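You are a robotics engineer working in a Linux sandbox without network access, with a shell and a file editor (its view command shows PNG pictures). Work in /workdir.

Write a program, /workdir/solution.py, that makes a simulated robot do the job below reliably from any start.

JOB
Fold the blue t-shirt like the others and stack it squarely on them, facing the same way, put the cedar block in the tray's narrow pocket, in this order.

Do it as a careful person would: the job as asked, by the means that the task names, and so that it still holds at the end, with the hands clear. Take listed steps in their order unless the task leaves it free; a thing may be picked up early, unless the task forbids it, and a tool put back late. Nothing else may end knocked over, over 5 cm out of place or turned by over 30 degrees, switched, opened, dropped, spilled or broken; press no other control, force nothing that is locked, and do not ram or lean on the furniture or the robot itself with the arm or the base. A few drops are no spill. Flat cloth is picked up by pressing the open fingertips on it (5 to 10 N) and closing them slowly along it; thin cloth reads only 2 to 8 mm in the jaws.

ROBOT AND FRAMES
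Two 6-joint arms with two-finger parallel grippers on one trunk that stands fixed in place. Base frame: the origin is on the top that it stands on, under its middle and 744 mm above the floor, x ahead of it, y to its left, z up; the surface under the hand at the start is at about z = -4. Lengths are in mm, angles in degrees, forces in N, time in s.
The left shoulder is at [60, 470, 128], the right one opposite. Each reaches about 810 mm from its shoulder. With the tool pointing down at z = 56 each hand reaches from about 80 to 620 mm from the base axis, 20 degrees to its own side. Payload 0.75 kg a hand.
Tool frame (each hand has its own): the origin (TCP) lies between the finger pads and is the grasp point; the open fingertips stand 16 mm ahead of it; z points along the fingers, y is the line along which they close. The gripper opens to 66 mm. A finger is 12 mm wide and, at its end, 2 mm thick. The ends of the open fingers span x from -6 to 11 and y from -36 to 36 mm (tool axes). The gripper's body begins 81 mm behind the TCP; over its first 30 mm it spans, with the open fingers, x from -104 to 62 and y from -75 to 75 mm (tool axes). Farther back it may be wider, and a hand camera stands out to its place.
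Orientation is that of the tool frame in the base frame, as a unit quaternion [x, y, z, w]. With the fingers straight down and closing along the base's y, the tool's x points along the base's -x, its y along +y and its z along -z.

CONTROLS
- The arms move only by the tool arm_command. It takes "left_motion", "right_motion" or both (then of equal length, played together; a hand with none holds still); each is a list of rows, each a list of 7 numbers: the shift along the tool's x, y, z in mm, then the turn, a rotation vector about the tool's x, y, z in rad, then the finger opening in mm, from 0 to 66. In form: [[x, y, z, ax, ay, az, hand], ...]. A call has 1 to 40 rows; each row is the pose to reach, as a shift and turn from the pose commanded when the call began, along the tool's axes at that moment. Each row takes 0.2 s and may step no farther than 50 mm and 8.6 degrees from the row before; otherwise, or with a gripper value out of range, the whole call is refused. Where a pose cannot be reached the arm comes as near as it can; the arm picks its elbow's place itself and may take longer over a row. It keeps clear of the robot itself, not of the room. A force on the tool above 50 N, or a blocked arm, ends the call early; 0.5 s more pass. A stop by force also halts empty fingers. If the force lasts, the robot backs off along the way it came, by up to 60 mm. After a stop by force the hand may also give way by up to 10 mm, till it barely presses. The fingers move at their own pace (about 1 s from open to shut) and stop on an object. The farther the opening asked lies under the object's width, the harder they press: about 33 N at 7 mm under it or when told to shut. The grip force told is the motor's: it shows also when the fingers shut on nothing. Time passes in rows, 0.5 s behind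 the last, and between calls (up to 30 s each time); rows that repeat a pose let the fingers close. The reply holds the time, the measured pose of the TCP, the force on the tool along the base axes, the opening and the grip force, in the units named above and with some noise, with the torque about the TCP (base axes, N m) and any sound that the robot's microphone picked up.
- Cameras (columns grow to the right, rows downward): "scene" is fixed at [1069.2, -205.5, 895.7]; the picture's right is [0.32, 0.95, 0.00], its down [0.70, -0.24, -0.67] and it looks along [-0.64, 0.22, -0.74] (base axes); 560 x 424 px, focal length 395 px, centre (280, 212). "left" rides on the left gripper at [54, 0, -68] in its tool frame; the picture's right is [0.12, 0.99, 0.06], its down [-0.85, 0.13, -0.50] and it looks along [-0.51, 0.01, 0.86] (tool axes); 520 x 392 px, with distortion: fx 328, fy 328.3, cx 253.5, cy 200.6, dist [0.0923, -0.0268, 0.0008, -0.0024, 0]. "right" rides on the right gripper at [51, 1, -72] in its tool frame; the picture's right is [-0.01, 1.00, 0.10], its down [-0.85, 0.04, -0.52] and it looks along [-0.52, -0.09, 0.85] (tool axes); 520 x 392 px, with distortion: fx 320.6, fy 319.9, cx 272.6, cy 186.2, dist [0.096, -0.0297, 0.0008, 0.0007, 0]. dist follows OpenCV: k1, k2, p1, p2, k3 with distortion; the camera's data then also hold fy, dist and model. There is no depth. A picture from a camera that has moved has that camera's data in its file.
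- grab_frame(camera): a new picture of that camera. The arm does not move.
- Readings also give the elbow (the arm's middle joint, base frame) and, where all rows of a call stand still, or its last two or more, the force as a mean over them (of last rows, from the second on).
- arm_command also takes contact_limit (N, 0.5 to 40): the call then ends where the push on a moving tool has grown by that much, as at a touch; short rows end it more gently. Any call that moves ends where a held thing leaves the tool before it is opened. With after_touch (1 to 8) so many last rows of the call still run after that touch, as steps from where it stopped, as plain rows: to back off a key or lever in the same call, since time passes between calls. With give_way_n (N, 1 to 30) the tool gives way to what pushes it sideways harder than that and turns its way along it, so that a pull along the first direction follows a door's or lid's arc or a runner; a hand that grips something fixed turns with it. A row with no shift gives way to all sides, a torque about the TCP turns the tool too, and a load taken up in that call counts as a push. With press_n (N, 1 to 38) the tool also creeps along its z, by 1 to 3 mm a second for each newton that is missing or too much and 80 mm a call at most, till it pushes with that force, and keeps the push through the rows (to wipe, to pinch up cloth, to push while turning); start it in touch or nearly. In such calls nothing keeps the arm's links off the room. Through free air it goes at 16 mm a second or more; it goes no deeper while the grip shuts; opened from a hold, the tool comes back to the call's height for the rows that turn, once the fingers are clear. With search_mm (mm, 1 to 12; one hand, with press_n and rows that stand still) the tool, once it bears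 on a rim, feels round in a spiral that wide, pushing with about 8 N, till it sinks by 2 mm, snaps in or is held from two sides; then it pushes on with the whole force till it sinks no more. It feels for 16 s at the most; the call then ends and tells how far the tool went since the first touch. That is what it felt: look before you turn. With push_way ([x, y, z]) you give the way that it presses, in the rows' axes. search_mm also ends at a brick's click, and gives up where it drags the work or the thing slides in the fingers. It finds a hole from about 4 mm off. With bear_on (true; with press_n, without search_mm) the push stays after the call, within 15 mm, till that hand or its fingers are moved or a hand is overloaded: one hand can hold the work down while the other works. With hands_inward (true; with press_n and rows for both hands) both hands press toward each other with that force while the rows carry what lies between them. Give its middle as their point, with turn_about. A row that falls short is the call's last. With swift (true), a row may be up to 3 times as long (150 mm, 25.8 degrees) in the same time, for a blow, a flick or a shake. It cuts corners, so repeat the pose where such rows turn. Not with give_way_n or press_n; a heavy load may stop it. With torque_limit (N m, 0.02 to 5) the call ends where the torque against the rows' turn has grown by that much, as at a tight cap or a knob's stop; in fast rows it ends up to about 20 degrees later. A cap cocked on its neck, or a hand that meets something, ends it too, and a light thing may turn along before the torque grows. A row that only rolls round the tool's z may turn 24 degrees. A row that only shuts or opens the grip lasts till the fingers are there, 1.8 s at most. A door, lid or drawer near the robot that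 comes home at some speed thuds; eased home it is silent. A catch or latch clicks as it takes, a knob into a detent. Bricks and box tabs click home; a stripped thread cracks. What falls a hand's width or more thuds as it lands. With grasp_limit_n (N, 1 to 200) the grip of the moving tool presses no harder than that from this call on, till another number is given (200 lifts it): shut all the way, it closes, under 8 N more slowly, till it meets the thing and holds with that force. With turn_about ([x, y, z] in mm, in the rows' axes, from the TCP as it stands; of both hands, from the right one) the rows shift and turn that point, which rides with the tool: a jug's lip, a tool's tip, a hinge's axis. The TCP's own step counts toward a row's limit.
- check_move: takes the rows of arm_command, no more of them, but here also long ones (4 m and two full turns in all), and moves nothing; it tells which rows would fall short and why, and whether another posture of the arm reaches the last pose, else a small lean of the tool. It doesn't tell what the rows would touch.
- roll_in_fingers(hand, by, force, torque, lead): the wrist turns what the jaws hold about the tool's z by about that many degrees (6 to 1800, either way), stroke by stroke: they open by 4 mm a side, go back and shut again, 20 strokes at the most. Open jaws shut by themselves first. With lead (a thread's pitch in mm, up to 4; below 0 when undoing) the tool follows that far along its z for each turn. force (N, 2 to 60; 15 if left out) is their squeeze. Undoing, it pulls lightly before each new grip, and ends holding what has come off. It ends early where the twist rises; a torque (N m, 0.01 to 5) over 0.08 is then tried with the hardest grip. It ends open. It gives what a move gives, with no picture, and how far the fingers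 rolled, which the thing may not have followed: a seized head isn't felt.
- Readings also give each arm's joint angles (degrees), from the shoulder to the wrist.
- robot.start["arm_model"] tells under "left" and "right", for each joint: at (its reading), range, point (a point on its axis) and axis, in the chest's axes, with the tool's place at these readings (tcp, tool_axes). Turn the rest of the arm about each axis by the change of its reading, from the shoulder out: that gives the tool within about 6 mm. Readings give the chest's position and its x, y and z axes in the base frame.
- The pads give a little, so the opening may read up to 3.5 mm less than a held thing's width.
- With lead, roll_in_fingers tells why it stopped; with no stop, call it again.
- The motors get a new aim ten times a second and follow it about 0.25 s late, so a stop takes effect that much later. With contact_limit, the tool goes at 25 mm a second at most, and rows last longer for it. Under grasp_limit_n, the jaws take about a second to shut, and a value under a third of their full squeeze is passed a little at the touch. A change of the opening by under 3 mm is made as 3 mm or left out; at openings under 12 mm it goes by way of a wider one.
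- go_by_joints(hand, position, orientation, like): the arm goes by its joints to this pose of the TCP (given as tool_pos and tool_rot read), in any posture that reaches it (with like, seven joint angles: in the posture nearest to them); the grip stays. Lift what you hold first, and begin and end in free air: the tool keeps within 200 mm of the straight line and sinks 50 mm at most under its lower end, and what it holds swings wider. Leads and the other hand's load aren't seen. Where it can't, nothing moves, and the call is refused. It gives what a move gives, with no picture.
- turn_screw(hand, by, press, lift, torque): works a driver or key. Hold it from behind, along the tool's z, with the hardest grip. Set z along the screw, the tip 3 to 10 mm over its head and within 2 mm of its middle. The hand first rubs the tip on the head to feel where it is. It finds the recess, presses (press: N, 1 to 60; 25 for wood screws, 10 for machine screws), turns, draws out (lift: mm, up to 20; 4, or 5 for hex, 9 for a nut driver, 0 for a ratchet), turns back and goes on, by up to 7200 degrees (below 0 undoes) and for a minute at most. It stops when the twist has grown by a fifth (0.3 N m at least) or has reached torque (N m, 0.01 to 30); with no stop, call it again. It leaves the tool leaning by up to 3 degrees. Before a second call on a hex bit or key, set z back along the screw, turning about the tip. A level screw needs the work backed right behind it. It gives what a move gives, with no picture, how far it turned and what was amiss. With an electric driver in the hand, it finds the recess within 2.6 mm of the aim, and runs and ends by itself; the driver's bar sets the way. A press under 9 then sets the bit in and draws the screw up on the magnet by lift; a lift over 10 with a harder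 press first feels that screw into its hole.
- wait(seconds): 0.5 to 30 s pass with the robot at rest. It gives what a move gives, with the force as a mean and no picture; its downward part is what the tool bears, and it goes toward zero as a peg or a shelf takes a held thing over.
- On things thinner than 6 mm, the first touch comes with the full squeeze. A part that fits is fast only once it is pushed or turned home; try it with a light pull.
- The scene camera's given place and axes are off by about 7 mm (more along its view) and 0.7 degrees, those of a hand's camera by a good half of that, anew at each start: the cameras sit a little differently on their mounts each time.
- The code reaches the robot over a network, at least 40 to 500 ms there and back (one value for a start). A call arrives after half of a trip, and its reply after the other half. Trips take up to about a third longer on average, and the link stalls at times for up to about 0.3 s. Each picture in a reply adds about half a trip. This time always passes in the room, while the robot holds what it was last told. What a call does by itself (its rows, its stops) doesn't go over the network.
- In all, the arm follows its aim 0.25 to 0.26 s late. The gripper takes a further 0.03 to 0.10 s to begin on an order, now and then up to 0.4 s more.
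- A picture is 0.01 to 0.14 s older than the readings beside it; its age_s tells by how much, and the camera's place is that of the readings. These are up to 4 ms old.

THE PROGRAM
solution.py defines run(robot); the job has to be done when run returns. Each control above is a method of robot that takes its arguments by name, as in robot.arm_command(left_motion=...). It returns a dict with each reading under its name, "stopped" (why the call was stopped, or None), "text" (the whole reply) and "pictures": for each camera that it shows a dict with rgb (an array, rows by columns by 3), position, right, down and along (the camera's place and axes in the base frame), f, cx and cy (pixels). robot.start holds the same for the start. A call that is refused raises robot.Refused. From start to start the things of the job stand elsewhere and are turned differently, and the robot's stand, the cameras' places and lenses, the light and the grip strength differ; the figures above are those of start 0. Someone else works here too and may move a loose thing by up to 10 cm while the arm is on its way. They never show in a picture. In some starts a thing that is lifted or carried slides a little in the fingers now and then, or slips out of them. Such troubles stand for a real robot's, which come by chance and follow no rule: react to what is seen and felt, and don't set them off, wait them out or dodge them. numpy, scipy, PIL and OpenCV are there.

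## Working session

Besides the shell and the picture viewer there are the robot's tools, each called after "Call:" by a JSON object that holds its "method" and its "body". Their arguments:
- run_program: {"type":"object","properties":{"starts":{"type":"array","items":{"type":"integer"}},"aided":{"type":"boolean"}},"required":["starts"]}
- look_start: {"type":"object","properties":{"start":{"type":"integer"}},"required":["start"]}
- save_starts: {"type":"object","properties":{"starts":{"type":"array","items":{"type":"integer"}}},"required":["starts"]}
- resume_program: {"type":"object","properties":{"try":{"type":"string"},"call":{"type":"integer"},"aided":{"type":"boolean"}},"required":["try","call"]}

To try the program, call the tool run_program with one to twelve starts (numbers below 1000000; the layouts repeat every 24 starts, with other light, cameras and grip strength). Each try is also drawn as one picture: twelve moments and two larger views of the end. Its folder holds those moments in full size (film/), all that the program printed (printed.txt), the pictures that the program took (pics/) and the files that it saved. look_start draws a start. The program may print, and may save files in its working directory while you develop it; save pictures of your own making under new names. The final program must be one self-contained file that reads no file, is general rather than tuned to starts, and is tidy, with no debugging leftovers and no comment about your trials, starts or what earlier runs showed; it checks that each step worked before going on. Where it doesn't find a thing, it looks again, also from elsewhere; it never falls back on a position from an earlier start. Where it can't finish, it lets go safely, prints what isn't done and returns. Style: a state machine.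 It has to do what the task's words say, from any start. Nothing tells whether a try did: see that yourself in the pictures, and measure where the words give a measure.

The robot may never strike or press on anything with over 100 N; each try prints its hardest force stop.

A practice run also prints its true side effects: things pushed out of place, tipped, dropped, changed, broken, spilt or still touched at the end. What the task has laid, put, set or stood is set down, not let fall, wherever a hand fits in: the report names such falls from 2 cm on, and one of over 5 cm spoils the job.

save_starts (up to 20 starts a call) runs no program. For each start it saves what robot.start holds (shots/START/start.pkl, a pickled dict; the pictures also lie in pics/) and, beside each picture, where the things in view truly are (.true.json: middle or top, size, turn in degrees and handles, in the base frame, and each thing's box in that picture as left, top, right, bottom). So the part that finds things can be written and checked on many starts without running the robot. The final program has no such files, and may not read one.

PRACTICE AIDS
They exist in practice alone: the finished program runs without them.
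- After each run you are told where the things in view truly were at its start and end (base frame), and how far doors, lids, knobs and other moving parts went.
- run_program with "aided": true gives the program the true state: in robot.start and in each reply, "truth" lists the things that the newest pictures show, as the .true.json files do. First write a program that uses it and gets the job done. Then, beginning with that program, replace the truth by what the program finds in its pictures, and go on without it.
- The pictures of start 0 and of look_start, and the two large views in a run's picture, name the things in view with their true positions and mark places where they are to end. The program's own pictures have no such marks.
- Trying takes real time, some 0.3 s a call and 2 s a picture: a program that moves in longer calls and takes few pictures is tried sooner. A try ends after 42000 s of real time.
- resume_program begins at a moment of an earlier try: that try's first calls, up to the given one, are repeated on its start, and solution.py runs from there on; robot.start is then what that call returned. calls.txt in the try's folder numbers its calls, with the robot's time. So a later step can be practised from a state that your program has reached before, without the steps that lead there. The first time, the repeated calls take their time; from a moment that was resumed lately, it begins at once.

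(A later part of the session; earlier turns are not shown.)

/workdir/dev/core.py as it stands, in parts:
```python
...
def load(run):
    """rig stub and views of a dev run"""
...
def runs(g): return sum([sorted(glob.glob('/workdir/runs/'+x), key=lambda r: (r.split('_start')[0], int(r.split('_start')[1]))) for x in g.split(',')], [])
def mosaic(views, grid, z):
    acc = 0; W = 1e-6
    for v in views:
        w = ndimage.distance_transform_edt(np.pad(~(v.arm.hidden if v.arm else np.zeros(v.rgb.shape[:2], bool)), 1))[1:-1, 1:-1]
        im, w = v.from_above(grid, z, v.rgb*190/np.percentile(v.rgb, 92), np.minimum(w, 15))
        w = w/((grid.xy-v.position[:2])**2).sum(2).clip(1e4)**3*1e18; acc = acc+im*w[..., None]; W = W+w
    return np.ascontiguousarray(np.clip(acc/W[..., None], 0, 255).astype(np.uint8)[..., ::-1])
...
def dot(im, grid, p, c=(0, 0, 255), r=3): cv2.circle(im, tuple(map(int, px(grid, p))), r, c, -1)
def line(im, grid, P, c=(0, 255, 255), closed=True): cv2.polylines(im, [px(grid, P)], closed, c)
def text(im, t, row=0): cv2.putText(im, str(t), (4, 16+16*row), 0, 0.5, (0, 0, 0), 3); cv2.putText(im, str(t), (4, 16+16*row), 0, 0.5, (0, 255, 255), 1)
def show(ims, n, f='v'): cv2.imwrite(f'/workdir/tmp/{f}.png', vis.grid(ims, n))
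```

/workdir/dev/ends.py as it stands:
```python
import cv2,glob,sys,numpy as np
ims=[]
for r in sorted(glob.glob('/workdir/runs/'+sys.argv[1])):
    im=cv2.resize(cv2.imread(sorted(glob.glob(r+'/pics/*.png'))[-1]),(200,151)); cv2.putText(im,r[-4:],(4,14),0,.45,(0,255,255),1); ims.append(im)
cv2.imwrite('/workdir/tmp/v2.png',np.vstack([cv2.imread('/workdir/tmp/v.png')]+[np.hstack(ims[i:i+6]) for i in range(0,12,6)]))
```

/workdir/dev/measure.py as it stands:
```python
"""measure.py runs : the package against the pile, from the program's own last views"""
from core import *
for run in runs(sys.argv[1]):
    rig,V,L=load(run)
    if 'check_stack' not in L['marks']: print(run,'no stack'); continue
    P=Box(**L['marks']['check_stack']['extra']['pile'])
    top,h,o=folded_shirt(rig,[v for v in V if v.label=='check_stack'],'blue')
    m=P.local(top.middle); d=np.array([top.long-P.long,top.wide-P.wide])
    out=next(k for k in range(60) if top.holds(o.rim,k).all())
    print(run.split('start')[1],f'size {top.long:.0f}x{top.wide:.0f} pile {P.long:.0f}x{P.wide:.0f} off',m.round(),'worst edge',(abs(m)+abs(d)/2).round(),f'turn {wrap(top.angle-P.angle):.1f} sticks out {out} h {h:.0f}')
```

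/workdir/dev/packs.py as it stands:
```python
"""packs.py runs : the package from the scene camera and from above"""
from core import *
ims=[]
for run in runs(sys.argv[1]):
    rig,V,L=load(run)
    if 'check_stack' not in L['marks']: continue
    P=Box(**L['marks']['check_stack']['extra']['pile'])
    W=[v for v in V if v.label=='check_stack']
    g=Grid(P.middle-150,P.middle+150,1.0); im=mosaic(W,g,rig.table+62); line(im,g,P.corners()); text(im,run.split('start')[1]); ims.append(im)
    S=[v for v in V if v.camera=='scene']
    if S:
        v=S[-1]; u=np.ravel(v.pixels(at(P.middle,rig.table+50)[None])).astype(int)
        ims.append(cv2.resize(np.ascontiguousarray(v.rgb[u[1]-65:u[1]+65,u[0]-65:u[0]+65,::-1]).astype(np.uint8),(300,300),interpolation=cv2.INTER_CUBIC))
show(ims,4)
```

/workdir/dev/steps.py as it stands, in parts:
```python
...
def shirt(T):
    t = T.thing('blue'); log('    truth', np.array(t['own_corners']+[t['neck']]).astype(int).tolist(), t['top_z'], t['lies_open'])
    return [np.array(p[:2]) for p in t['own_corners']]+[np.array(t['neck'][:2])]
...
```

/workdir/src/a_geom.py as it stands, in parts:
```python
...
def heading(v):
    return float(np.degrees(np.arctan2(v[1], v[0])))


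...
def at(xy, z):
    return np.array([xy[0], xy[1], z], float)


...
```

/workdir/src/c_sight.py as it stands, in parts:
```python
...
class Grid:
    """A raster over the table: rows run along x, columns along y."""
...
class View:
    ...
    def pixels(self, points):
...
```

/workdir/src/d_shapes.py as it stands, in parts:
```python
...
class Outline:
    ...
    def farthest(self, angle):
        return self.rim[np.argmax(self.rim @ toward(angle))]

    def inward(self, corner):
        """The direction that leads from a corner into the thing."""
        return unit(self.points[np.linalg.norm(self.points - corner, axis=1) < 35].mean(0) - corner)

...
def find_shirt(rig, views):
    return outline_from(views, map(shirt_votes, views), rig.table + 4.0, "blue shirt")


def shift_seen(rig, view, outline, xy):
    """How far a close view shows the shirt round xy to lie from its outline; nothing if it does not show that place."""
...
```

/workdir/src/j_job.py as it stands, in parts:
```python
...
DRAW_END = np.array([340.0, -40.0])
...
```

View /workdir/tmp/v2.png

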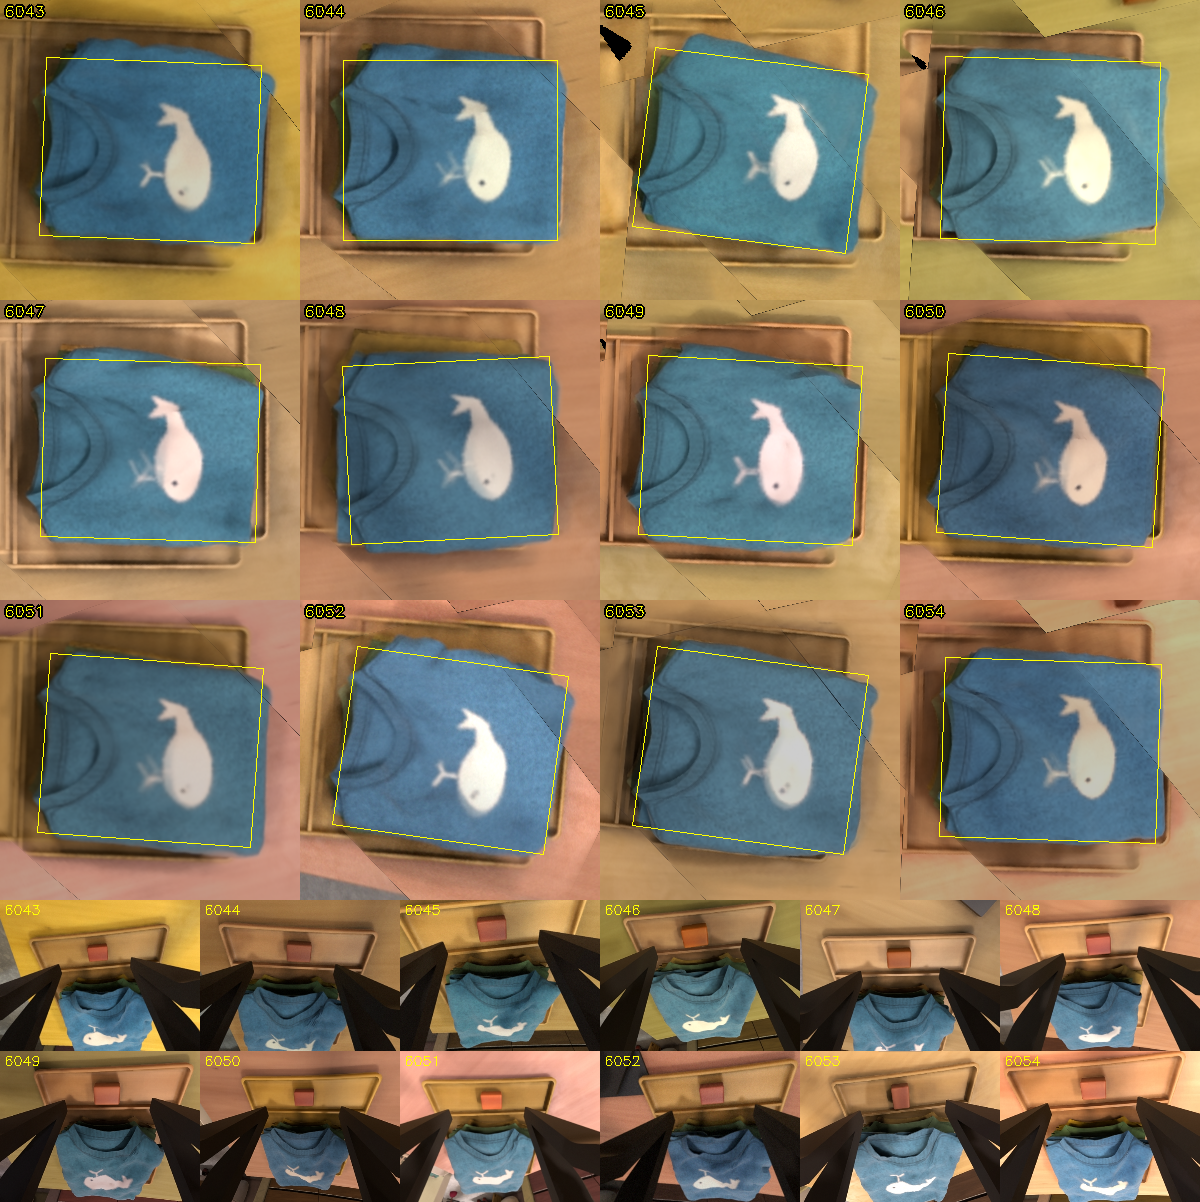

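Call:
{"method": "run_program", "body": {"starts": [6055,6056,6057,6058,6059,6060,6061,6062,6063,6064,6065,6066]}}

```text
start 6055: the program ran to its end; ended at 419 s after 273 calls; force stops 0; side effects: none; picture: runs/075_start6055/film.png
truly, at the start (base frame, mm): blue whale t-shirt middle [611.0, 355.0, 28.0], its own corners (two of the hem, then the upper outer ends) [[582.0, 336.0, 6.0], [609.0, 335.0, -1.0], [688.0, 285.0, -2.0], [560.0, 445.0, -1.0]], the middle of its top edge [649.0, 382.0, -1.0], 21% lying open; cedar block middle [449.0, 430.0, 8.0], turned 146.0 degrees; tray's narrow pocket top [327.0, -396.0, 2.0], turned 88.0 degrees; folded green t-shirt middle [478.0, -402.0, 32.0]; bamboo wardrobe tray middle [446.0, -400.0, 5.0], turned 88.0 degrees; folded yellow t-shirt middle [480.0, -399.0, 12.0]
truly, at the end (base frame, mm): blue whale t-shirt middle [491.0, -386.0, 52.0], its own corners (two of the hem, then the upper outer ends) [[387.0, -423.0, 43.0], [389.0, -335.0, 42.0], [470.0, -412.0, 49.0], [458.0, -356.0, 42.0]], the middle of its top edge [381.0, -387.0, 50.0], 29% lying open; cedar block middle [332.0, -389.0, 12.0], turned -88.0 degrees; tray's narrow pocket top [330.0, -386.0, 2.0], turned 92.0 degrees; folded green t-shirt middle [481.0, -384.0, 30.0]; bamboo wardrobe tray middle [449.0, -382.0, 5.0], turned 92.0 degrees; folded yellow t-shirt middle [483.0, -382.0, 12.0]
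Done.

start 6056: the program ran to its end; ended at 411 s after 281 calls; force stops 0; side effects: none; picture: runs/075_start6056/film.png
truly, at the start (base frame, mm): blue whale t-shirt middle [427.0, 371.0, 25.0], its own corners (two of the hem, then the upper outer ends) [[393.0, 370.0, 3.0], [416.0, 356.0, -4.0], [457.0, 272.0, -4.0], [430.0, 475.0, -4.0]], the middle of its top edge [474.0, 375.0, -4.0], 21% lying open; cedar block middle [335.0, 411.0, 5.0], turned -22.0 degrees; tray's narrow pocket top [336.0, -322.0, 0.0], turned 80.0 degrees; folded green t-shirt middle [495.0, -352.0, 29.0]; bamboo wardrobe tray middle [462.0, -345.0, 3.0], turned 80.0 degrees; folded yellow t-shirt middle [498.0, -350.0, 9.0]
truly, at the end (base frame, mm): blue whale t-shirt middle [518.0, -352.0, 50.0], its own corners (two of the hem, then the upper outer ends) [[420.0, -361.0, 40.0], [432.0, -295.0, 40.0], [479.0, -373.0, 52.0], [514.0, -308.0, 36.0]], the middle of its top edge [408.0, -335.0, 44.0], 28% lying open; cedar block middle [343.0, -318.0, 10.0], turned -99.0 degrees; tray's narrow pocket top [342.0, -318.0, 0.0], turned 81.0 degrees; folded green t-shirt middle [503.0, -347.0, 28.0]; bamboo wardrobe tray middle [468.0, -339.0, 3.0], turned 81.0 degrees; folded yellow t-shirt middle [505.0, -345.0, 9.0]
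Done.

start 6057: the program ran to its end; ended at 439 s after 270 calls; force stops 0; side effects: none; picture: runs/075_start6057/film.png
truly, at the start (base frame, mm): blue whale t-shirt middle [418.0, 425.0, 23.0], its own corners (two of the hem, then the upper outer ends) [[387.0, 411.0, 1.0], [413.0, 406.0, -6.0], [482.0, 343.0, -6.0], [384.0, 522.0, -6.0]], the middle of its top edge [460.0, 445.0, -6.0], 22% lying open; cedar block middle [249.0, 303.0, 5.0], turned 10.0 degrees; tray's narrow pocket top [234.0, -342.0, -2.0], turned 92.0 degrees; folded green t-shirt middle [399.0, -339.0, 27.0]; folded yellow t-shirt middle [401.0, -336.0, 8.0]; bamboo wardrobe tray middle [364.0, -339.0, 1.0], turned 92.0 degrees
truly, at the end (base frame, mm): blue whale t-shirt middle [421.0, -325.0, 48.0], its own corners (two of the hem, then the upper outer ends) [[317.0, -352.0, 39.0], [332.0, -282.0, 39.0], [382.0, -358.0, 50.0], [401.0, -280.0, 36.0]], the middle of its top edge [307.0, -339.0, 45.0], 27% lying open; cedar block middle [237.0, -341.0, 10.0], turned -86.0 degrees; tray's narrow pocket top [241.0, -339.0, -2.0], turned 94.0 degrees; folded green t-shirt middle [407.0, -331.0, 26.0]; folded yellow t-shirt middle [409.0, -329.0, 7.0]; bamboo wardrobe tray middle [371.0, -330.0, 1.0], turned 94.0 degrees
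Done.

start 6058: the program ran to its end; ended at 392 s after 315 calls; force stops 0; side effects: none; picture: runs/075_start6058/film.png
truly, at the start (base frame, mm): blue whale t-shirt middle [275.0, 383.0, 21.0], its own corners (two of the hem, then the upper outer ends) [[243.0, 374.0, -2.0], [268.0, 365.0, -9.0], [327.0, 292.0, -9.0], [256.0, 484.0, -8.0]], the middle of its top edge [320.0, 396.0, -8.0], 21% lying open; cedar block middle [118.0, 346.0, 1.0], turned 148.0 degrees; tray's narrow pocket top [310.0, -428.0, -5.0], turned 113.0 degrees; folded green t-shirt middle [453.0, -367.0, 25.0]; bamboo wardrobe tray middle [422.0, -379.0, -2.0], turned 113.0 degrees; folded yellow t-shirt middle [454.0, -364.0, 5.0]
truly, at the end (base frame, mm): blue whale t-shirt middle [459.0, -347.0, 43.0], its own corners (two of the hem, then the upper outer ends) [[369.0, -429.0, 35.0], [367.0, -366.0, 36.0], [453.0, -409.0, 41.0], [420.0, -314.0, 31.0]], the middle of its top edge [356.0, -388.0, 41.0], 27% lying open; cedar block middle [308.0, -412.0, 6.0], turned 115.0 degrees; tray's narrow pocket top [308.0, -412.0, -5.0], turned 115.0 degrees; folded green t-shirt middle [450.0, -347.0, 23.0]; bamboo wardrobe tray middle [419.0, -360.0, -2.0], turned 115.0 degrees; folded yellow t-shirt middle [451.0, -344.0, 4.0]
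Done.

start 6059: the program ran to its end; ended at 552 s after 318 calls; force stops 0; side effects: none; picture: runs/075_start6059/film.png
truly, at the start (base frame, mm): blue whale t-shirt middle [621.0, 252.0, 22.0], its own corners (two of the hem, then the upper outer ends) [[588.0, 245.0, 0.0], [613.0, 235.0, -7.0], [668.0, 159.0, -7.0], [607.0, 355.0, -6.0]], the middle of its top edge [667.0, 264.0, -6.0], 21% lying open; cedar block middle [421.0, 310.0, 4.0], turned 159.0 degrees; tray's narrow pocket top [263.0, -390.0, -3.0], turned 59.0 degrees
truly, at the end (base frame, mm): blue whale t-shirt middle [425.0, -500.0, 48.0], its own corners (two of the hem, then the upper outer ends) [[358.0, -451.0, 38.0], [358.0, -421.0, 38.0], [368.0, -516.0, 47.0], [439.0, -450.0, 34.0]], the middle of its top edge [332.0, -431.0, 39.0], 26% lying open; cedar block middle [270.0, -391.0, 9.0], turned 61.0 degrees; tray's narrow pocket top [270.0, -391.0, -3.0], turned 61.0 degrees; folded green t-shirt middle [412.0, -487.0, 25.0]; bamboo wardrobe tray middle [386.0, -455.0, 0.0], turned 61.0 degrees; folded yellow t-shirt middle [416.0, -486.0, 7.0]
Done.

start 6060: the program ran to its end; ended at 451 s after 296 calls; force stops 0; side effects: none; picture: runs/075_start6060/film.png
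truly, at the start (base frame, mm): blue whale t-shirt middle [566.0, 341.0, 21.0], its own corners (two of the hem, then the upper outer ends) [[533.0, 333.0, -1.0], [558.0, 324.0, -8.0], [616.0, 250.0, -8.0], [548.0, 443.0, -8.0]], the middle of its top edge [611.0, 354.0, -7.0], 21% lying open; cedar block middle [349.0, 348.0, 2.0], turned 131.0 degrees; tray's narrow pocket top [457.0, -386.0, -4.0], turned 89.0 degrees
truly, at the end (base frame, mm): blue whale t-shirt middle [626.0, -371.0, 46.0], its own corners (two of the hem, then the upper outer ends) [[523.0, -394.0, 36.0], [529.0, -326.0, 36.0], [602.0, -396.0, 50.0], [611.0, -330.0, 32.0]], the middle of its top edge [519.0, -381.0, 46.0], 27% lying open; cedar block middle [463.0, -372.0, 7.0], turned -90.0 degrees; tray's narrow pocket top [464.0, -371.0, -4.0], turned 92.0 degrees; bamboo wardrobe tray middle [582.0, -368.0, -2.0], turned 92.0 degrees; folded green t-shirt middle [614.0, -372.0, 23.0]; folded yellow t-shirt middle [616.0, -370.0, 5.0]
park_block: the cedar block is not in sight
Done.

start 6061: the program ran to its end; ended at 421 s after 304 calls; force stops 0; side effects: none; picture: runs/075_start6061/film.png
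truly, at the start (base frame, mm): blue whale t-shirt middle [484.0, 461.0, 24.0], its own corners (two of the hem, then the upper outer ends) [[453.0, 447.0, 2.0], [479.0, 443.0, -5.0], [549.0, 380.0, -5.0], [449.0, 559.0, -5.0]], the middle of its top edge [526.0, 482.0, -5.0], 21% lying open; cedar block middle [335.0, 424.0, 5.0], turned 54.0 degrees; tray's narrow pocket top [468.0, -338.0, -2.0], turned 71.0 degrees; folded green t-shirt middle [610.0, -388.0, 28.0]; bamboo wardrobe tray middle [580.0, -376.0, 1.0], turned 71.0 degrees; folded yellow t-shirt middle [613.0, -386.0, 8.0]
truly, at the end (base frame, mm): blue whale t-shirt middle [628.0, -386.0, 48.0], its own corners (two of the hem, then the upper outer ends) [[517.0, -367.0, 39.0], [560.0, -312.0, 39.0], [591.0, -409.0, 49.0], [624.0, -340.0, 36.0]], the middle of its top edge [520.0, -356.0, 49.0], 28% lying open; cedar block middle [482.0, -334.0, 9.0], turned -110.0 degrees; tray's narrow pocket top [480.0, -331.0, -2.0], turned 72.0 degrees; folded green t-shirt middle [620.0, -383.0, 26.0]; bamboo wardrobe tray middle [593.0, -368.0, 1.0], turned 72.0 degrees; folded yellow t-shirt middle [623.0, -382.0, 8.0]
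return_tray: a move ended early: stopped in row 9 (right hand): the held thing left the tool; the commanded pose is now the measured one
Done.

start 6062: the program ran to its end; ended at 490 s after 296 calls; force stops 0; side effects: none; picture: runs/075_start6062/film.png
truly, at the start (base frame, mm): blue whale t-shirt middle [610.0, 398.0, 22.0], its own corners (two of the hem, then the upper outer ends) [[577.0, 389.0, 0.0], [602.0, 380.0, -7.0], [660.0, 307.0, -7.0], [592.0, 500.0, -7.0]], the middle of its top edge [655.0, 411.0, -7.0], 21% lying open; cedar block middle [409.0, 402.0, 3.0], turned -41.0 degrees; tray's narrow pocket top [292.0, -483.0, -3.0], turned 117.0 degrees
truly, at the end (base frame, mm): blue whale t-shirt middle [446.0, -387.0, 48.0], its own corners (two of the hem, then the upper outer ends) [[374.0, -466.0, 37.0], [352.0, -403.0, 37.0], [441.0, -425.0, 52.0], [397.0, -378.0, 36.0]], the middle of its top edge [352.0, -448.0, 45.0], 28% lying open; cedar block middle [296.0, -477.0, 8.0], turned 124.0 degrees; tray's narrow pocket top [296.0, -477.0, -3.0], turned 123.0 degrees; folded green t-shirt middle [434.0, -390.0, 25.0]; bamboo wardrobe tray middle [403.0, -408.0, 0.0], turned 123.0 degrees; folded yellow t-shirt middle [434.0, -387.0, 6.0]
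Done.

start 6063: the program ran to its end; ended at 377 s after 273 calls; force stops 0; side effects: none; picture: runs/075_start6063/film.png
truly, at the start (base frame, mm): blue whale t-shirt middle [495.0, 347.0, 29.0], its own corners (two of the hem, then the upper outer ends) [[470.0, 326.0, 7.0], [496.0, 328.0, 0.0], [580.0, 287.0, -1.0], [435.0, 431.0, 0.0]], the middle of its top edge [531.0, 379.0, 0.0], 21% lying open; cedar block middle [354.0, 332.0, 9.0], turned -40.0 degrees; tray's narrow pocket top [338.0, -435.0, 3.0], turned 87.0 degrees
truly, at the end (base frame, mm): blue whale t-shirt middle [511.0, -443.0, 53.0], its own corners (two of the hem, then the upper outer ends) [[404.0, -450.0, 44.0], [415.0, -402.0, 44.0], [458.0, -481.0, 49.0], [503.0, -398.0, 41.0]], the middle of its top edge [401.0, -435.0, 56.0], 27% lying open; cedar block middle [347.0, -429.0, 14.0], turned 90.0 degrees; tray's narrow pocket top [345.0, -428.0, 3.0], turned 89.0 degrees; folded green t-shirt middle [505.0, -435.0, 31.0]; bamboo wardrobe tray middle [470.0, -429.0, 6.0], turned 89.0 degrees; folded yellow t-shirt middle [508.0, -432.0, 13.0]
Done.

start 6064: the program ran to its end; ended at 398 s after 276 calls; force stops 0; side effects: none; picture: runs/075_start6064/film.png
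truly, at the start (base frame, mm): blue whale t-shirt middle [300.0, 407.0, 28.0], its own corners (two of the hem, then the upper outer ends) [[268.0, 399.0, 6.0], [292.0, 390.0, -1.0], [349.0, 315.0, -1.0], [285.0, 509.0, 0.0]], the middle of its top edge [346.0, 419.0, 0.0], 21% lying open; cedar block middle [257.0, 307.0, 8.0], turned 170.0 degrees; tray's narrow pocket top [273.0, -365.0, 3.0], turned 94.0 degrees; folded green t-shirt middle [437.0, -355.0, 33.0]; folded yellow t-shirt middle [439.0, -353.0, 13.0]; bamboo wardrobe tray middle [402.0, -356.0, 6.0], turned 94.0 degrees
truly, at the end (base frame, mm): blue whale t-shirt middle [459.0, -354.0, 52.0], its own corners (two of the hem, then the upper outer ends) [[342.0, -375.0, 44.0], [355.0, -302.0, 44.0], [422.0, -401.0, 51.0], [455.0, -301.0, 41.0]], the middle of its top edge [356.0, -357.0, 51.0], 26% lying open; cedar block middle [281.0, -360.0, 13.0], turned 95.0 degrees; tray's narrow pocket top [278.0, -359.0, 3.0], turned 95.0 degrees; folded green t-shirt middle [443.0, -353.0, 32.0]; bamboo wardrobe tray middle [406.0, -347.0, 6.0], turned 95.0 degrees; folded yellow t-shirt middle [445.0, -350.0, 12.0]
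Done.

start 6065: the program ran to its end; ended at 548 s after 297 calls; force stops 0; side effects: none; picture: runs/075_start6065/film.png
truly, at the start (base frame, mm): blue whale t-shirt middle [581.0, 341.0, 30.0], its own corners (two of the hem, then the upper outer ends) [[549.0, 332.0, 8.0], [574.0, 323.0, 1.0], [635.0, 252.0, 1.0], [560.0, 443.0, 1.0]], the middle of its top edge [626.0, 356.0, 1.0], 21% lying open; cedar block middle [416.0, 396.0, 10.0], turned -104.0 degrees; tray's narrow pocket top [287.0, -400.0, 5.0], turned 78.0 degrees; folded green t-shirt middle [436.0, -453.0, 35.0]; folded yellow t-shirt middle [439.0, -451.0, 15.0]; bamboo wardrobe tray middle [415.0, -427.0, 8.0], turned 78.0 degrees
truly, at the end (base frame, mm): blue whale t-shirt middle [460.0, -445.0, 54.0], its own corners (two of the hem, then the upper outer ends) [[370.0, -427.0, 46.0], [375.0, -380.0, 45.0], [401.0, -474.0, 51.0], [453.0, -389.0, 41.0]], the middle of its top edge [353.0, -412.0, 46.0], 27% lying open; cedar block middle [298.0, -387.0, 16.0], turned 80.0 degrees; tray's narrow pocket top [298.0, -386.0, 5.0], turned 79.0 degrees; folded green t-shirt middle [448.0, -438.0, 32.0]; folded yellow t-shirt middle [451.0, -437.0, 14.0]; bamboo wardrobe tray middle [426.0, -411.0, 8.0], turned 79.0 degrees
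Done.

start 6066: the program ran to its end; ended at 259 s after 185 calls; force stops 0; side effects: none; picture: runs/075_start6066/film.png
truly, at the start (base frame, mm): blue whale t-shirt middle [504.0, 247.0, 21.0], its own corners (two of the hem, then the upper outer ends) [[471.0, 252.0, -1.0], [490.0, 234.0, -8.0], [513.0, 143.0, -8.0], [529.0, 347.0, -8.0]], the middle of its top edge [551.0, 241.0, -8.0], 22% lying open; cedar block middle [290.0, 323.0, 1.0], turned -166.0 degrees; tray's narrow pocket top [230.0, -559.0, -5.0], turned 107.0 degrees
truly, at the end (base frame, mm): blue whale t-shirt middle [335.0, 105.0, 17.0], its own corners (two of the hem, then the upper outer ends) [[407.0, 125.0, -2.0], [269.0, 52.0, -7.0], [318.0, -28.0, -8.0], [345.0, 58.0, 41.0]], the middle of its top edge [363.0, 108.0, 1.0], 20% lying open; cedar block middle [127.0, -92.0, 1.0], turned -172.0 degrees; tray's narrow pocket top [230.0, -559.0, -5.0], turned 107.0 degrees; folded green t-shirt middle [369.0, -520.0, 25.0]; folded yellow t-shirt middle [370.0, -517.0, 5.0]
spread: a move ended early: stopped in row 11 (right hand): the held thing left the tool; the commanded pose is now the measured one
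Not done: the blue shirt is not folded squarely on the pile; the cedar block is not in the tray's narrow pocket
```

Call:
{"method": "save_starts", "body": {"starts": [6055,6056,6057,6058,6059,6060,6061,6062,6063,6064,6065,6066]}}

```text
shots/6055: start.pkl, pics/000_scene.true.json, pics/000_right.true.json, pics/000_left.true.json
shots/6056: start.pkl, pics/000_scene.true.json, pics/000_right.true.json, pics/000_left.true.json
shots/6057: start.pkl, pics/000_scene.true.json, pics/000_right.true.json, pics/000_left.true.json
shots/6058: start.pkl, pics/000_scene.true.json, pics/000_right.true.json, pics/000_left.true.json
shots/6059: start.pkl, pics/000_scene.true.json, pics/000_right.true.json, pics/000_left.true.json
shots/6060: start.pkl, pics/000_scene.true.json, pics/000_right.true.json, pics/000_left.true.json
shots/6061: start.pkl, pics/000_scene.true.json, pics/000_right.true.json, pics/000_left.true.json
shots/6062: start.pkl, pics/000_scene.true.json, pics/000_right.true.json, pics/000_left.true.json
shots/6063: start.pkl, pics/000_scene.true.json, pics/000_right.true.json, pics/000_left.true.json
shots/6064: start.pkl, pics/000_scene.true.json, pics/000_right.true.json, pics/000_left.true.json
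shots/6065: start.pkl, pics/000_scene.true.json, pics/000_right.true.json, pics/000_left.true.json
shots/6066: start.pkl, pics/000_scene.true.json, pics/000_right.true.json, pics/000_left.true.json
```

```bash
cd /workdir && ls runs | grep ^075 | timeout 500 xargs -P2 -n1 python3 dev/replay.py 2>&1 | grep -v "^/workdir" | sort | uniq -c; cd dev; python3 packs.py '075_*'; python3 measure.py '075_*'; python3 ends.py '075_*'; grep -a "~\|TROUBLE\|^==\|mark" ../runs/075_start6066/dev.txt | cut -c1-170 | tail -30; awk '$1>=76' ../runs/075_start6066/calls.txt | awk '{printf "%s:%s:%s ",$1,$2,substr($4,1,1)}'
```

```text
     11 Done.
      1 diverged at 107 grab_frame
      1 park_block: the cedar block is not in sight
6055 size 215x190 pile 216x179 off [-3.  2.] worst edge [4. 8.] turn -0.1 sticks out 5 h 72
6056 size 218x185 pile 215x180 off [-10.  -0.] worst edge [11.  3.] turn -1.1 sticks out 8 h 70
6057 size 216x181 pile 216x179 off [-7. -7.] worst edge [7. 8.] turn -2.0 sticks out 4 h 72
6058 size 211x178 pile 215x179 off [-1.  1.] worst edge [3. 1.] turn -1.8 sticks out 6 h 68
6059 size 212x164 pile 214x178 off [-11.  -1.] worst edge [11.  8.] turn 3.2 sticks out 4 h 74
6060 size 210x176 pile 213x180 off [-7. -2.] worst edge [9. 4.] turn 0.8 sticks out 4 h 74
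6061 size 205x173 pile 214x180 off [ 1. -1.] worst edge [5. 4.] turn -3.5 sticks out 2 h 72
6062 size 211x186 pile 215x179 off [-4.  4.] worst edge [6. 8.] turn -0.5 sticks out 4 h 76
6063 size 218x182 pile 216x179 off [-3.  5.] worst edge [4. 7.] turn -3.5 sticks out 5 h 70
6064 size 209x176 pile 216x178 off [-6.  2.] worst edge [9. 3.] turn -3.2 sticks out 2 h 66
6065 size 210x177 pile 216x183 off [-5. -3.] worst edge [8. 6.] turn -0.5 sticks out 4 h 70
/workdir/runs/075_start6066 no stack
== gauge 0
    ~ calibrate 0.634215091134468
== survey 44
    ~ folded_shirt (Box([ 383.  -519.7] -161.8° 214x180), np.float64(38.0))
    ~ fit_tray (np.float64(0.925598098656535), Box([ 355.2 -522.8] 15.0° 300x223))
    ~ fit_tray (np.float64(2.745766930584908), Box([ 354.9 -523.8] 17.2° 297x221))
== park_block 54
    ~ find_block Box([297.  325.9] 15.0° 41x31)
    ~ block_near Box([296. 326.] 13.1° 40x30)
    ~ block_near Box([295.8 326. ] 12.9° 41x30)
    ~ crowding 0.0
    ~ crowding 0.0
    ~ block_near Box([297.9 328.1] 13.9° 38x32)
    ~ block_near Box([135.7 -90. ] 8.1° 39x29)
== draw_out 73
    ~ find_shirt (231, '[-8° w120 wav20 l176 chest0 [455.5 294.8]]', '[-15° w122 wav22 l180 chest0 [455.8 295.3]]')
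    ~ find_shirt (300, '[-11° w142 wav26 l181 chest0 [445.7 290.5]]', '[-15° w145 wav24 l182 chest0 [446.2 292.2]]')
    ~ shift_seen [-3.  0.]
== inspect 89
    ~ find_shirt (375, '[-28° w206 wav26 l168 chest0 [368.6 132. ]]', '[-28° w206 wav26 l168 chest0 [368.6 132. ]]')
== spread 98
    ~ shift_seen [-1.5 -1.5]
    ~ shift_seen [-1.5  3. ]
== inspect+ 105
76:95.6:g 77:97.2:a 78:99.8:a 79:99.9:g 80:102.7:a 81:102.7:g 82:105.1:a 83:105.2:g 84:107.8:a 85:107.9:g 86:109.1:a 87:110.1:a 88:112.4:a 89:116.2:a 90:119.0:a 91:119.0:g 92:119.1:g 93:120.9:a 94:121.0:g 95:121.1:g 96:122.7:a 97:122.8:g 98:122.8:g 99:125.6:a 100:125.7:g 101:125.8:g 102:127.0:a 103:128.0:a 104:134.6:a 105:137.9:a 106:152.4:a 107:154.8:a 108:156.1:a 109:158.7:a 110:161.3:a 111:164.1:a 112:164.1:g 113:164.2:g 114:166.0:a 115:166.1:g 116:166.2:g 117:167.8:a 118:167.8:g 119:167.9:g 120:171.0:a 121:175.9:a 122:176.0:g 123:178.8:a 124:178.8:g 125:181.0:a 126:181.1:g 127:183.9:a 128:184.0:g 129:185.2:a 130:186.2:a 131:188.5:a 132:192.7:a 133:195.5:a 134:195.5:g 135:195.6:g 136:197.4:a 137:197.5:g 138:197.6:g 139:199.2:a 140:199.2:g 141:199.3:g 142:202.3:a 143:207.3:a 144:207.3:g 145:210.1:a 146:210.2:g 147:212.4:a 148:212.4:g 149:215.1:a 150:215.1:g 151:216.4:a 152:217.3:a 153:219.5:a 154:222.3:a 155:225.0:a 156:225.1:g 157:225.2:g 158:227.0:a 159:227.1:g 160:227.2:g 161:228.8:a 162:228.8:g 163:228.9:g 164:231.9:a 165:236.8:a 166:236.9:g 167:239.7:a 168:239.8:g 169:242.0:a 170:242.1:g 171:244.8:a 172:244.8:g 173:246.0:a 174:247.0:a 175:249.4:a 176:252.2:a 177:254.9:a 178:255.0:g 179:255.1:g 180:256.9:a 181:256.9:g 182:257.0:g 183:258.6:a 184:258.7:g 185:258.8:g 
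```

View /workdir/tmp/v2.png

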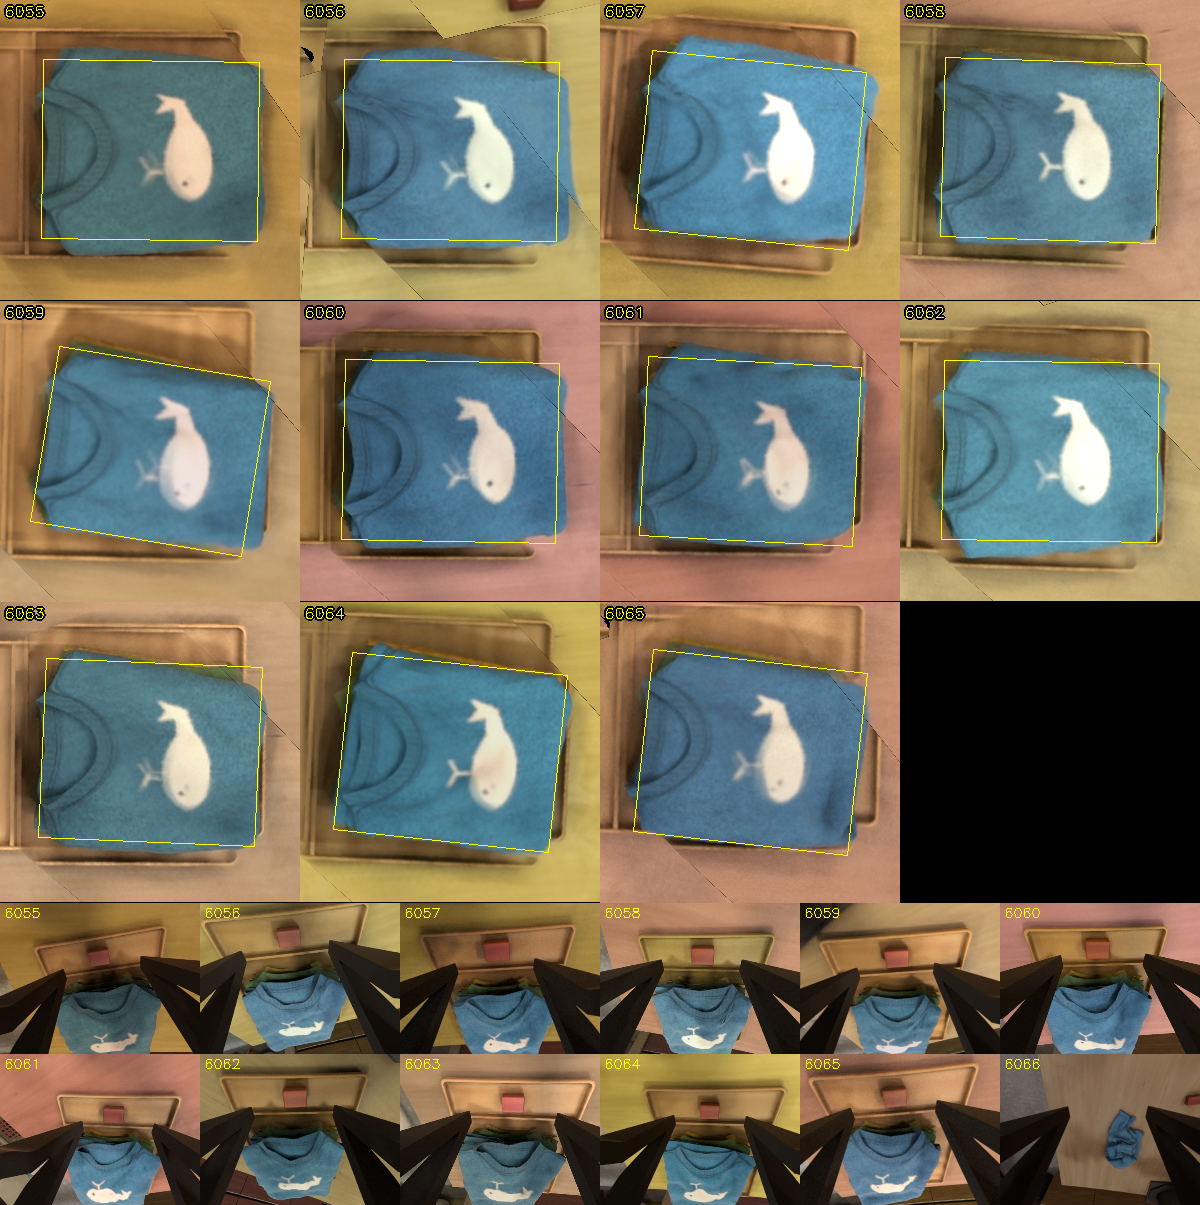

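View /workdir/runs/075_start6066/film.png

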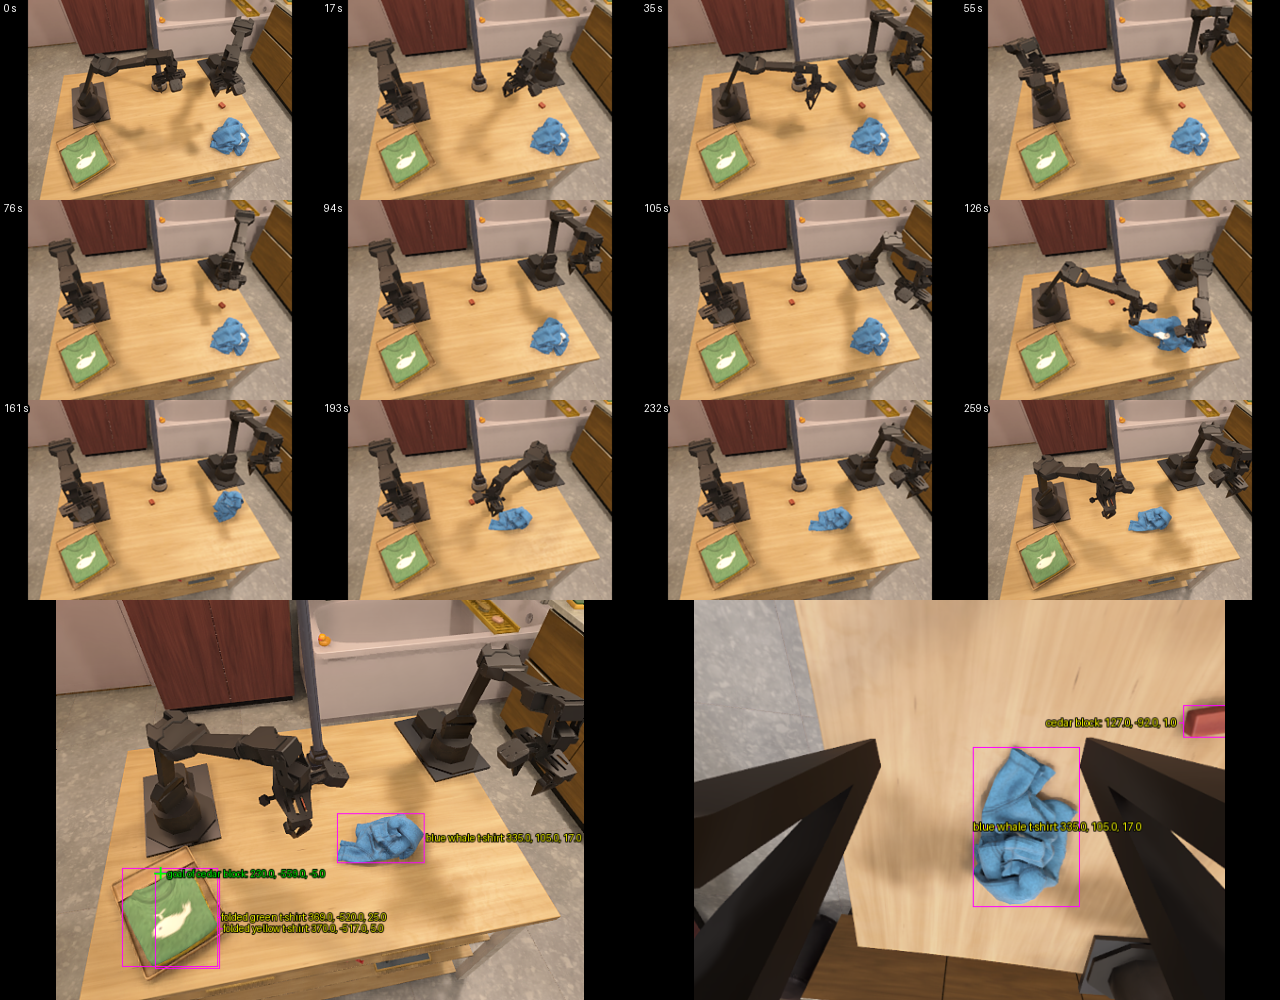

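```bash
cd /workdir/dev && cat > u9.py <<'E'
from core import *
ims=[]
for run in runs('075_start6066,067_start6042,075_start6065'):
    rig,V,L=load(run); n=L['marks']['spread']['n']; W=[v for v in V if v.n<=n][-6:]; shirt=find_shirt(rig,W)
    right = shirt.farthest(heading(DRAW_END - shirt.middle)); left = shirt.farthest(heading(shirt.middle - right) - 25)
    g=Grid(shirt.middle-[196,260],shirt.middle+[196,260],1.0); im=mosaic(W,g,rig.table+4)[:392,:520].copy(); line(im,g,shirt.rim); text(im,run[-4:])
    P={'right':right+14*shirt.inward(right),'left':left+17*shirt.inward(left)}
    for p in P.values(): dot(im,g,p)
    ims.append(im)
    for v in [v for v in V if v.label=='spread']:
        p=P[v.camera]+shift_seen(rig,v,shirt,P[v.camera]); im=np.ascontiguousarray((v.rgb*200/np.percentile(v.rgb,95)).clip(0,255).astype(np.uint8)[...,::-1])
        cv2.circle(im,tuple(map(int,v.pixels(at(p,rig.table+4)))),5,(0,0,255),-1); text(im,v.camera); ims.append(im)
show(ims,3)
E
python3 u9.py; grep -a -h "left the tool\|did not catch" ../runs/0[3-7]*/printed.txt | cut -c1-75 | sort | uniq -c; cat harness.py
```

```text
      3 draw_out: the left hand did not catch the cloth
      1 fetch_tray: a move ended early: stopped in row 21 (right hand): the held th
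      3 fetch_tray: a move ended early: stopped in row 4 (right hand): the held thi
      4 fetch_tray: a move ended early: stopped in row 5 (right hand): the held thi
      4 fetch_tray: a move ended early: stopped in row 6 (right hand): the held thi
      7 fetch_tray: a move ended early: stopped in row 8 (right hand): the held thi
      5 lay_flat: the right hand did not catch the cloth
      3 return_tray: a move ended early: stopped in row 1 (right hand): the held th
      1 return_tray: a move ended early: stopped in row 4 (right hand): the held th
      3 return_tray: a move ended early: stopped in row 6 (right hand): the held th
      3 return_tray: a move ended early: stopped in row 7 (right hand): the held th
      4 return_tray: a move ended early: stopped in row 8 (right hand): the held th
      2 return_tray: a move ended early: stopped in row 9 (right hand): the held th
      1 spread: a move ended early: stopped in row 11 (right hand): the held thing 
      1 spread: the left hand did not catch the cloth
import time, pickle, traceback, base64
np.set_printoptions(precision=1, suppress=True, linewidth=200)
_LOG = open('dev.txt', 'w')
def log(*a): print(*a, file=_LOG, flush=True)
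class Tap:
    def __init__(s, robot):
        s.r = robot; s.start = robot.start; s.Refused = robot.Refused; s.n = RESUME['n'] if RESUME else 0
        s.t0 = time.time(); s.rig = None; s.truth = robot.start.get('truth'); s.marks = {}; s.views = []; s.calls = []; s.label = ''
    def _state(s):
        return dict(n=s.n, table=s.rig.table, arms={h: dict(hidden=a.hidden, wood=a.wood, grey=getattr(a,'grey',None), error=a.error, slip=a.slip, command=a.command, aim=a.aim, pose=dict(vars(a.pose))) for h, a in s.rig.arms.items()})
    def grab_frame(s, camera):
        rep = s.r.grab_frame(camera=camera); s.n += 1; s.truth = rep.get('truth') or s.truth
        a = s.rig.arms.get(camera)
        s.views.append(dict(n=s.n, label=s.label, camera=camera, picture=rep['pictures'][camera], truth=rep.get('truth'), table=s.rig.table, arm=a and dict(tcp=a.tcp, axes=a.axes, joints=a.joints, error=a.error, opening=a.opening)))
        return rep
    def arm_command(s, **kw):
        rep = s.r.arm_command(**kw); s.n += 1
        s.calls.append((s.n, s.label, kw, {k: v for k, v in rep.items() if k != 'pictures'}))
        log(f"[{s.n}] {s.label} rows={len(kw.get('left_motion') or kw.get('right_motion'))} t={rep['time']} real={time.time()-s.t0:.0f}", {k: v for k, v in kw.items() if 'motion' not in k} or '', rep['stopped'] or '', [l for l in rep['text'].split('\n') if l.split(':')[0] not in rep] or '')
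        for h, a in s.rig.arms.items():
            if h+'_motion' in kw:
                a.read(rep); log(f"    {h[0]} {a.tip} d={a.tip-a.pose.tip} yaw={a.pose.yaw:.0f} lean={np.round(a.pose.lean)} F={rep[h+'_wrist_force']} w={a.opening} g={a.squeeze}")
        return rep
    def __getattr__(s, name):
        def call(**kw):
            rep = getattr(s.r, name)(**kw); s.n += 1; log(f'[{s.n}] {name}', rep.get('stopped'), rep['text'][:90] if name == 'check_move' else ''); return rep
        return call
    def attach(s, rig):
        s.rig = rig
        if RESUME:
            rig.table = RESUME['table']
            for h, d in RESUME['arms'].items():
                vars(rig.arms[h]).update(d); rig.arms[h].pose = Pose(**d['pose'])
    def mark(s, name, **extra):
        s.label = name; k = name
        while k in s.marks: k += '+'
        s.marks[k] = dict(s._state(), name=name, extra=extra, start=s.number()); log('==', k, s.n)
    def thing(s, key):
        for t in s.truth or []:
            if key in t['name']: return t
    def number(s):
        return RESUME['start'] if RESUME else STARTS.get(round(s.start['pictures']['scene']['position'][0], 1))
    def save(s):
        pickle.dump(dict(marks=s.marks, views=s.views, calls=s.calls), open('log.pkl', 'wb'))
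```

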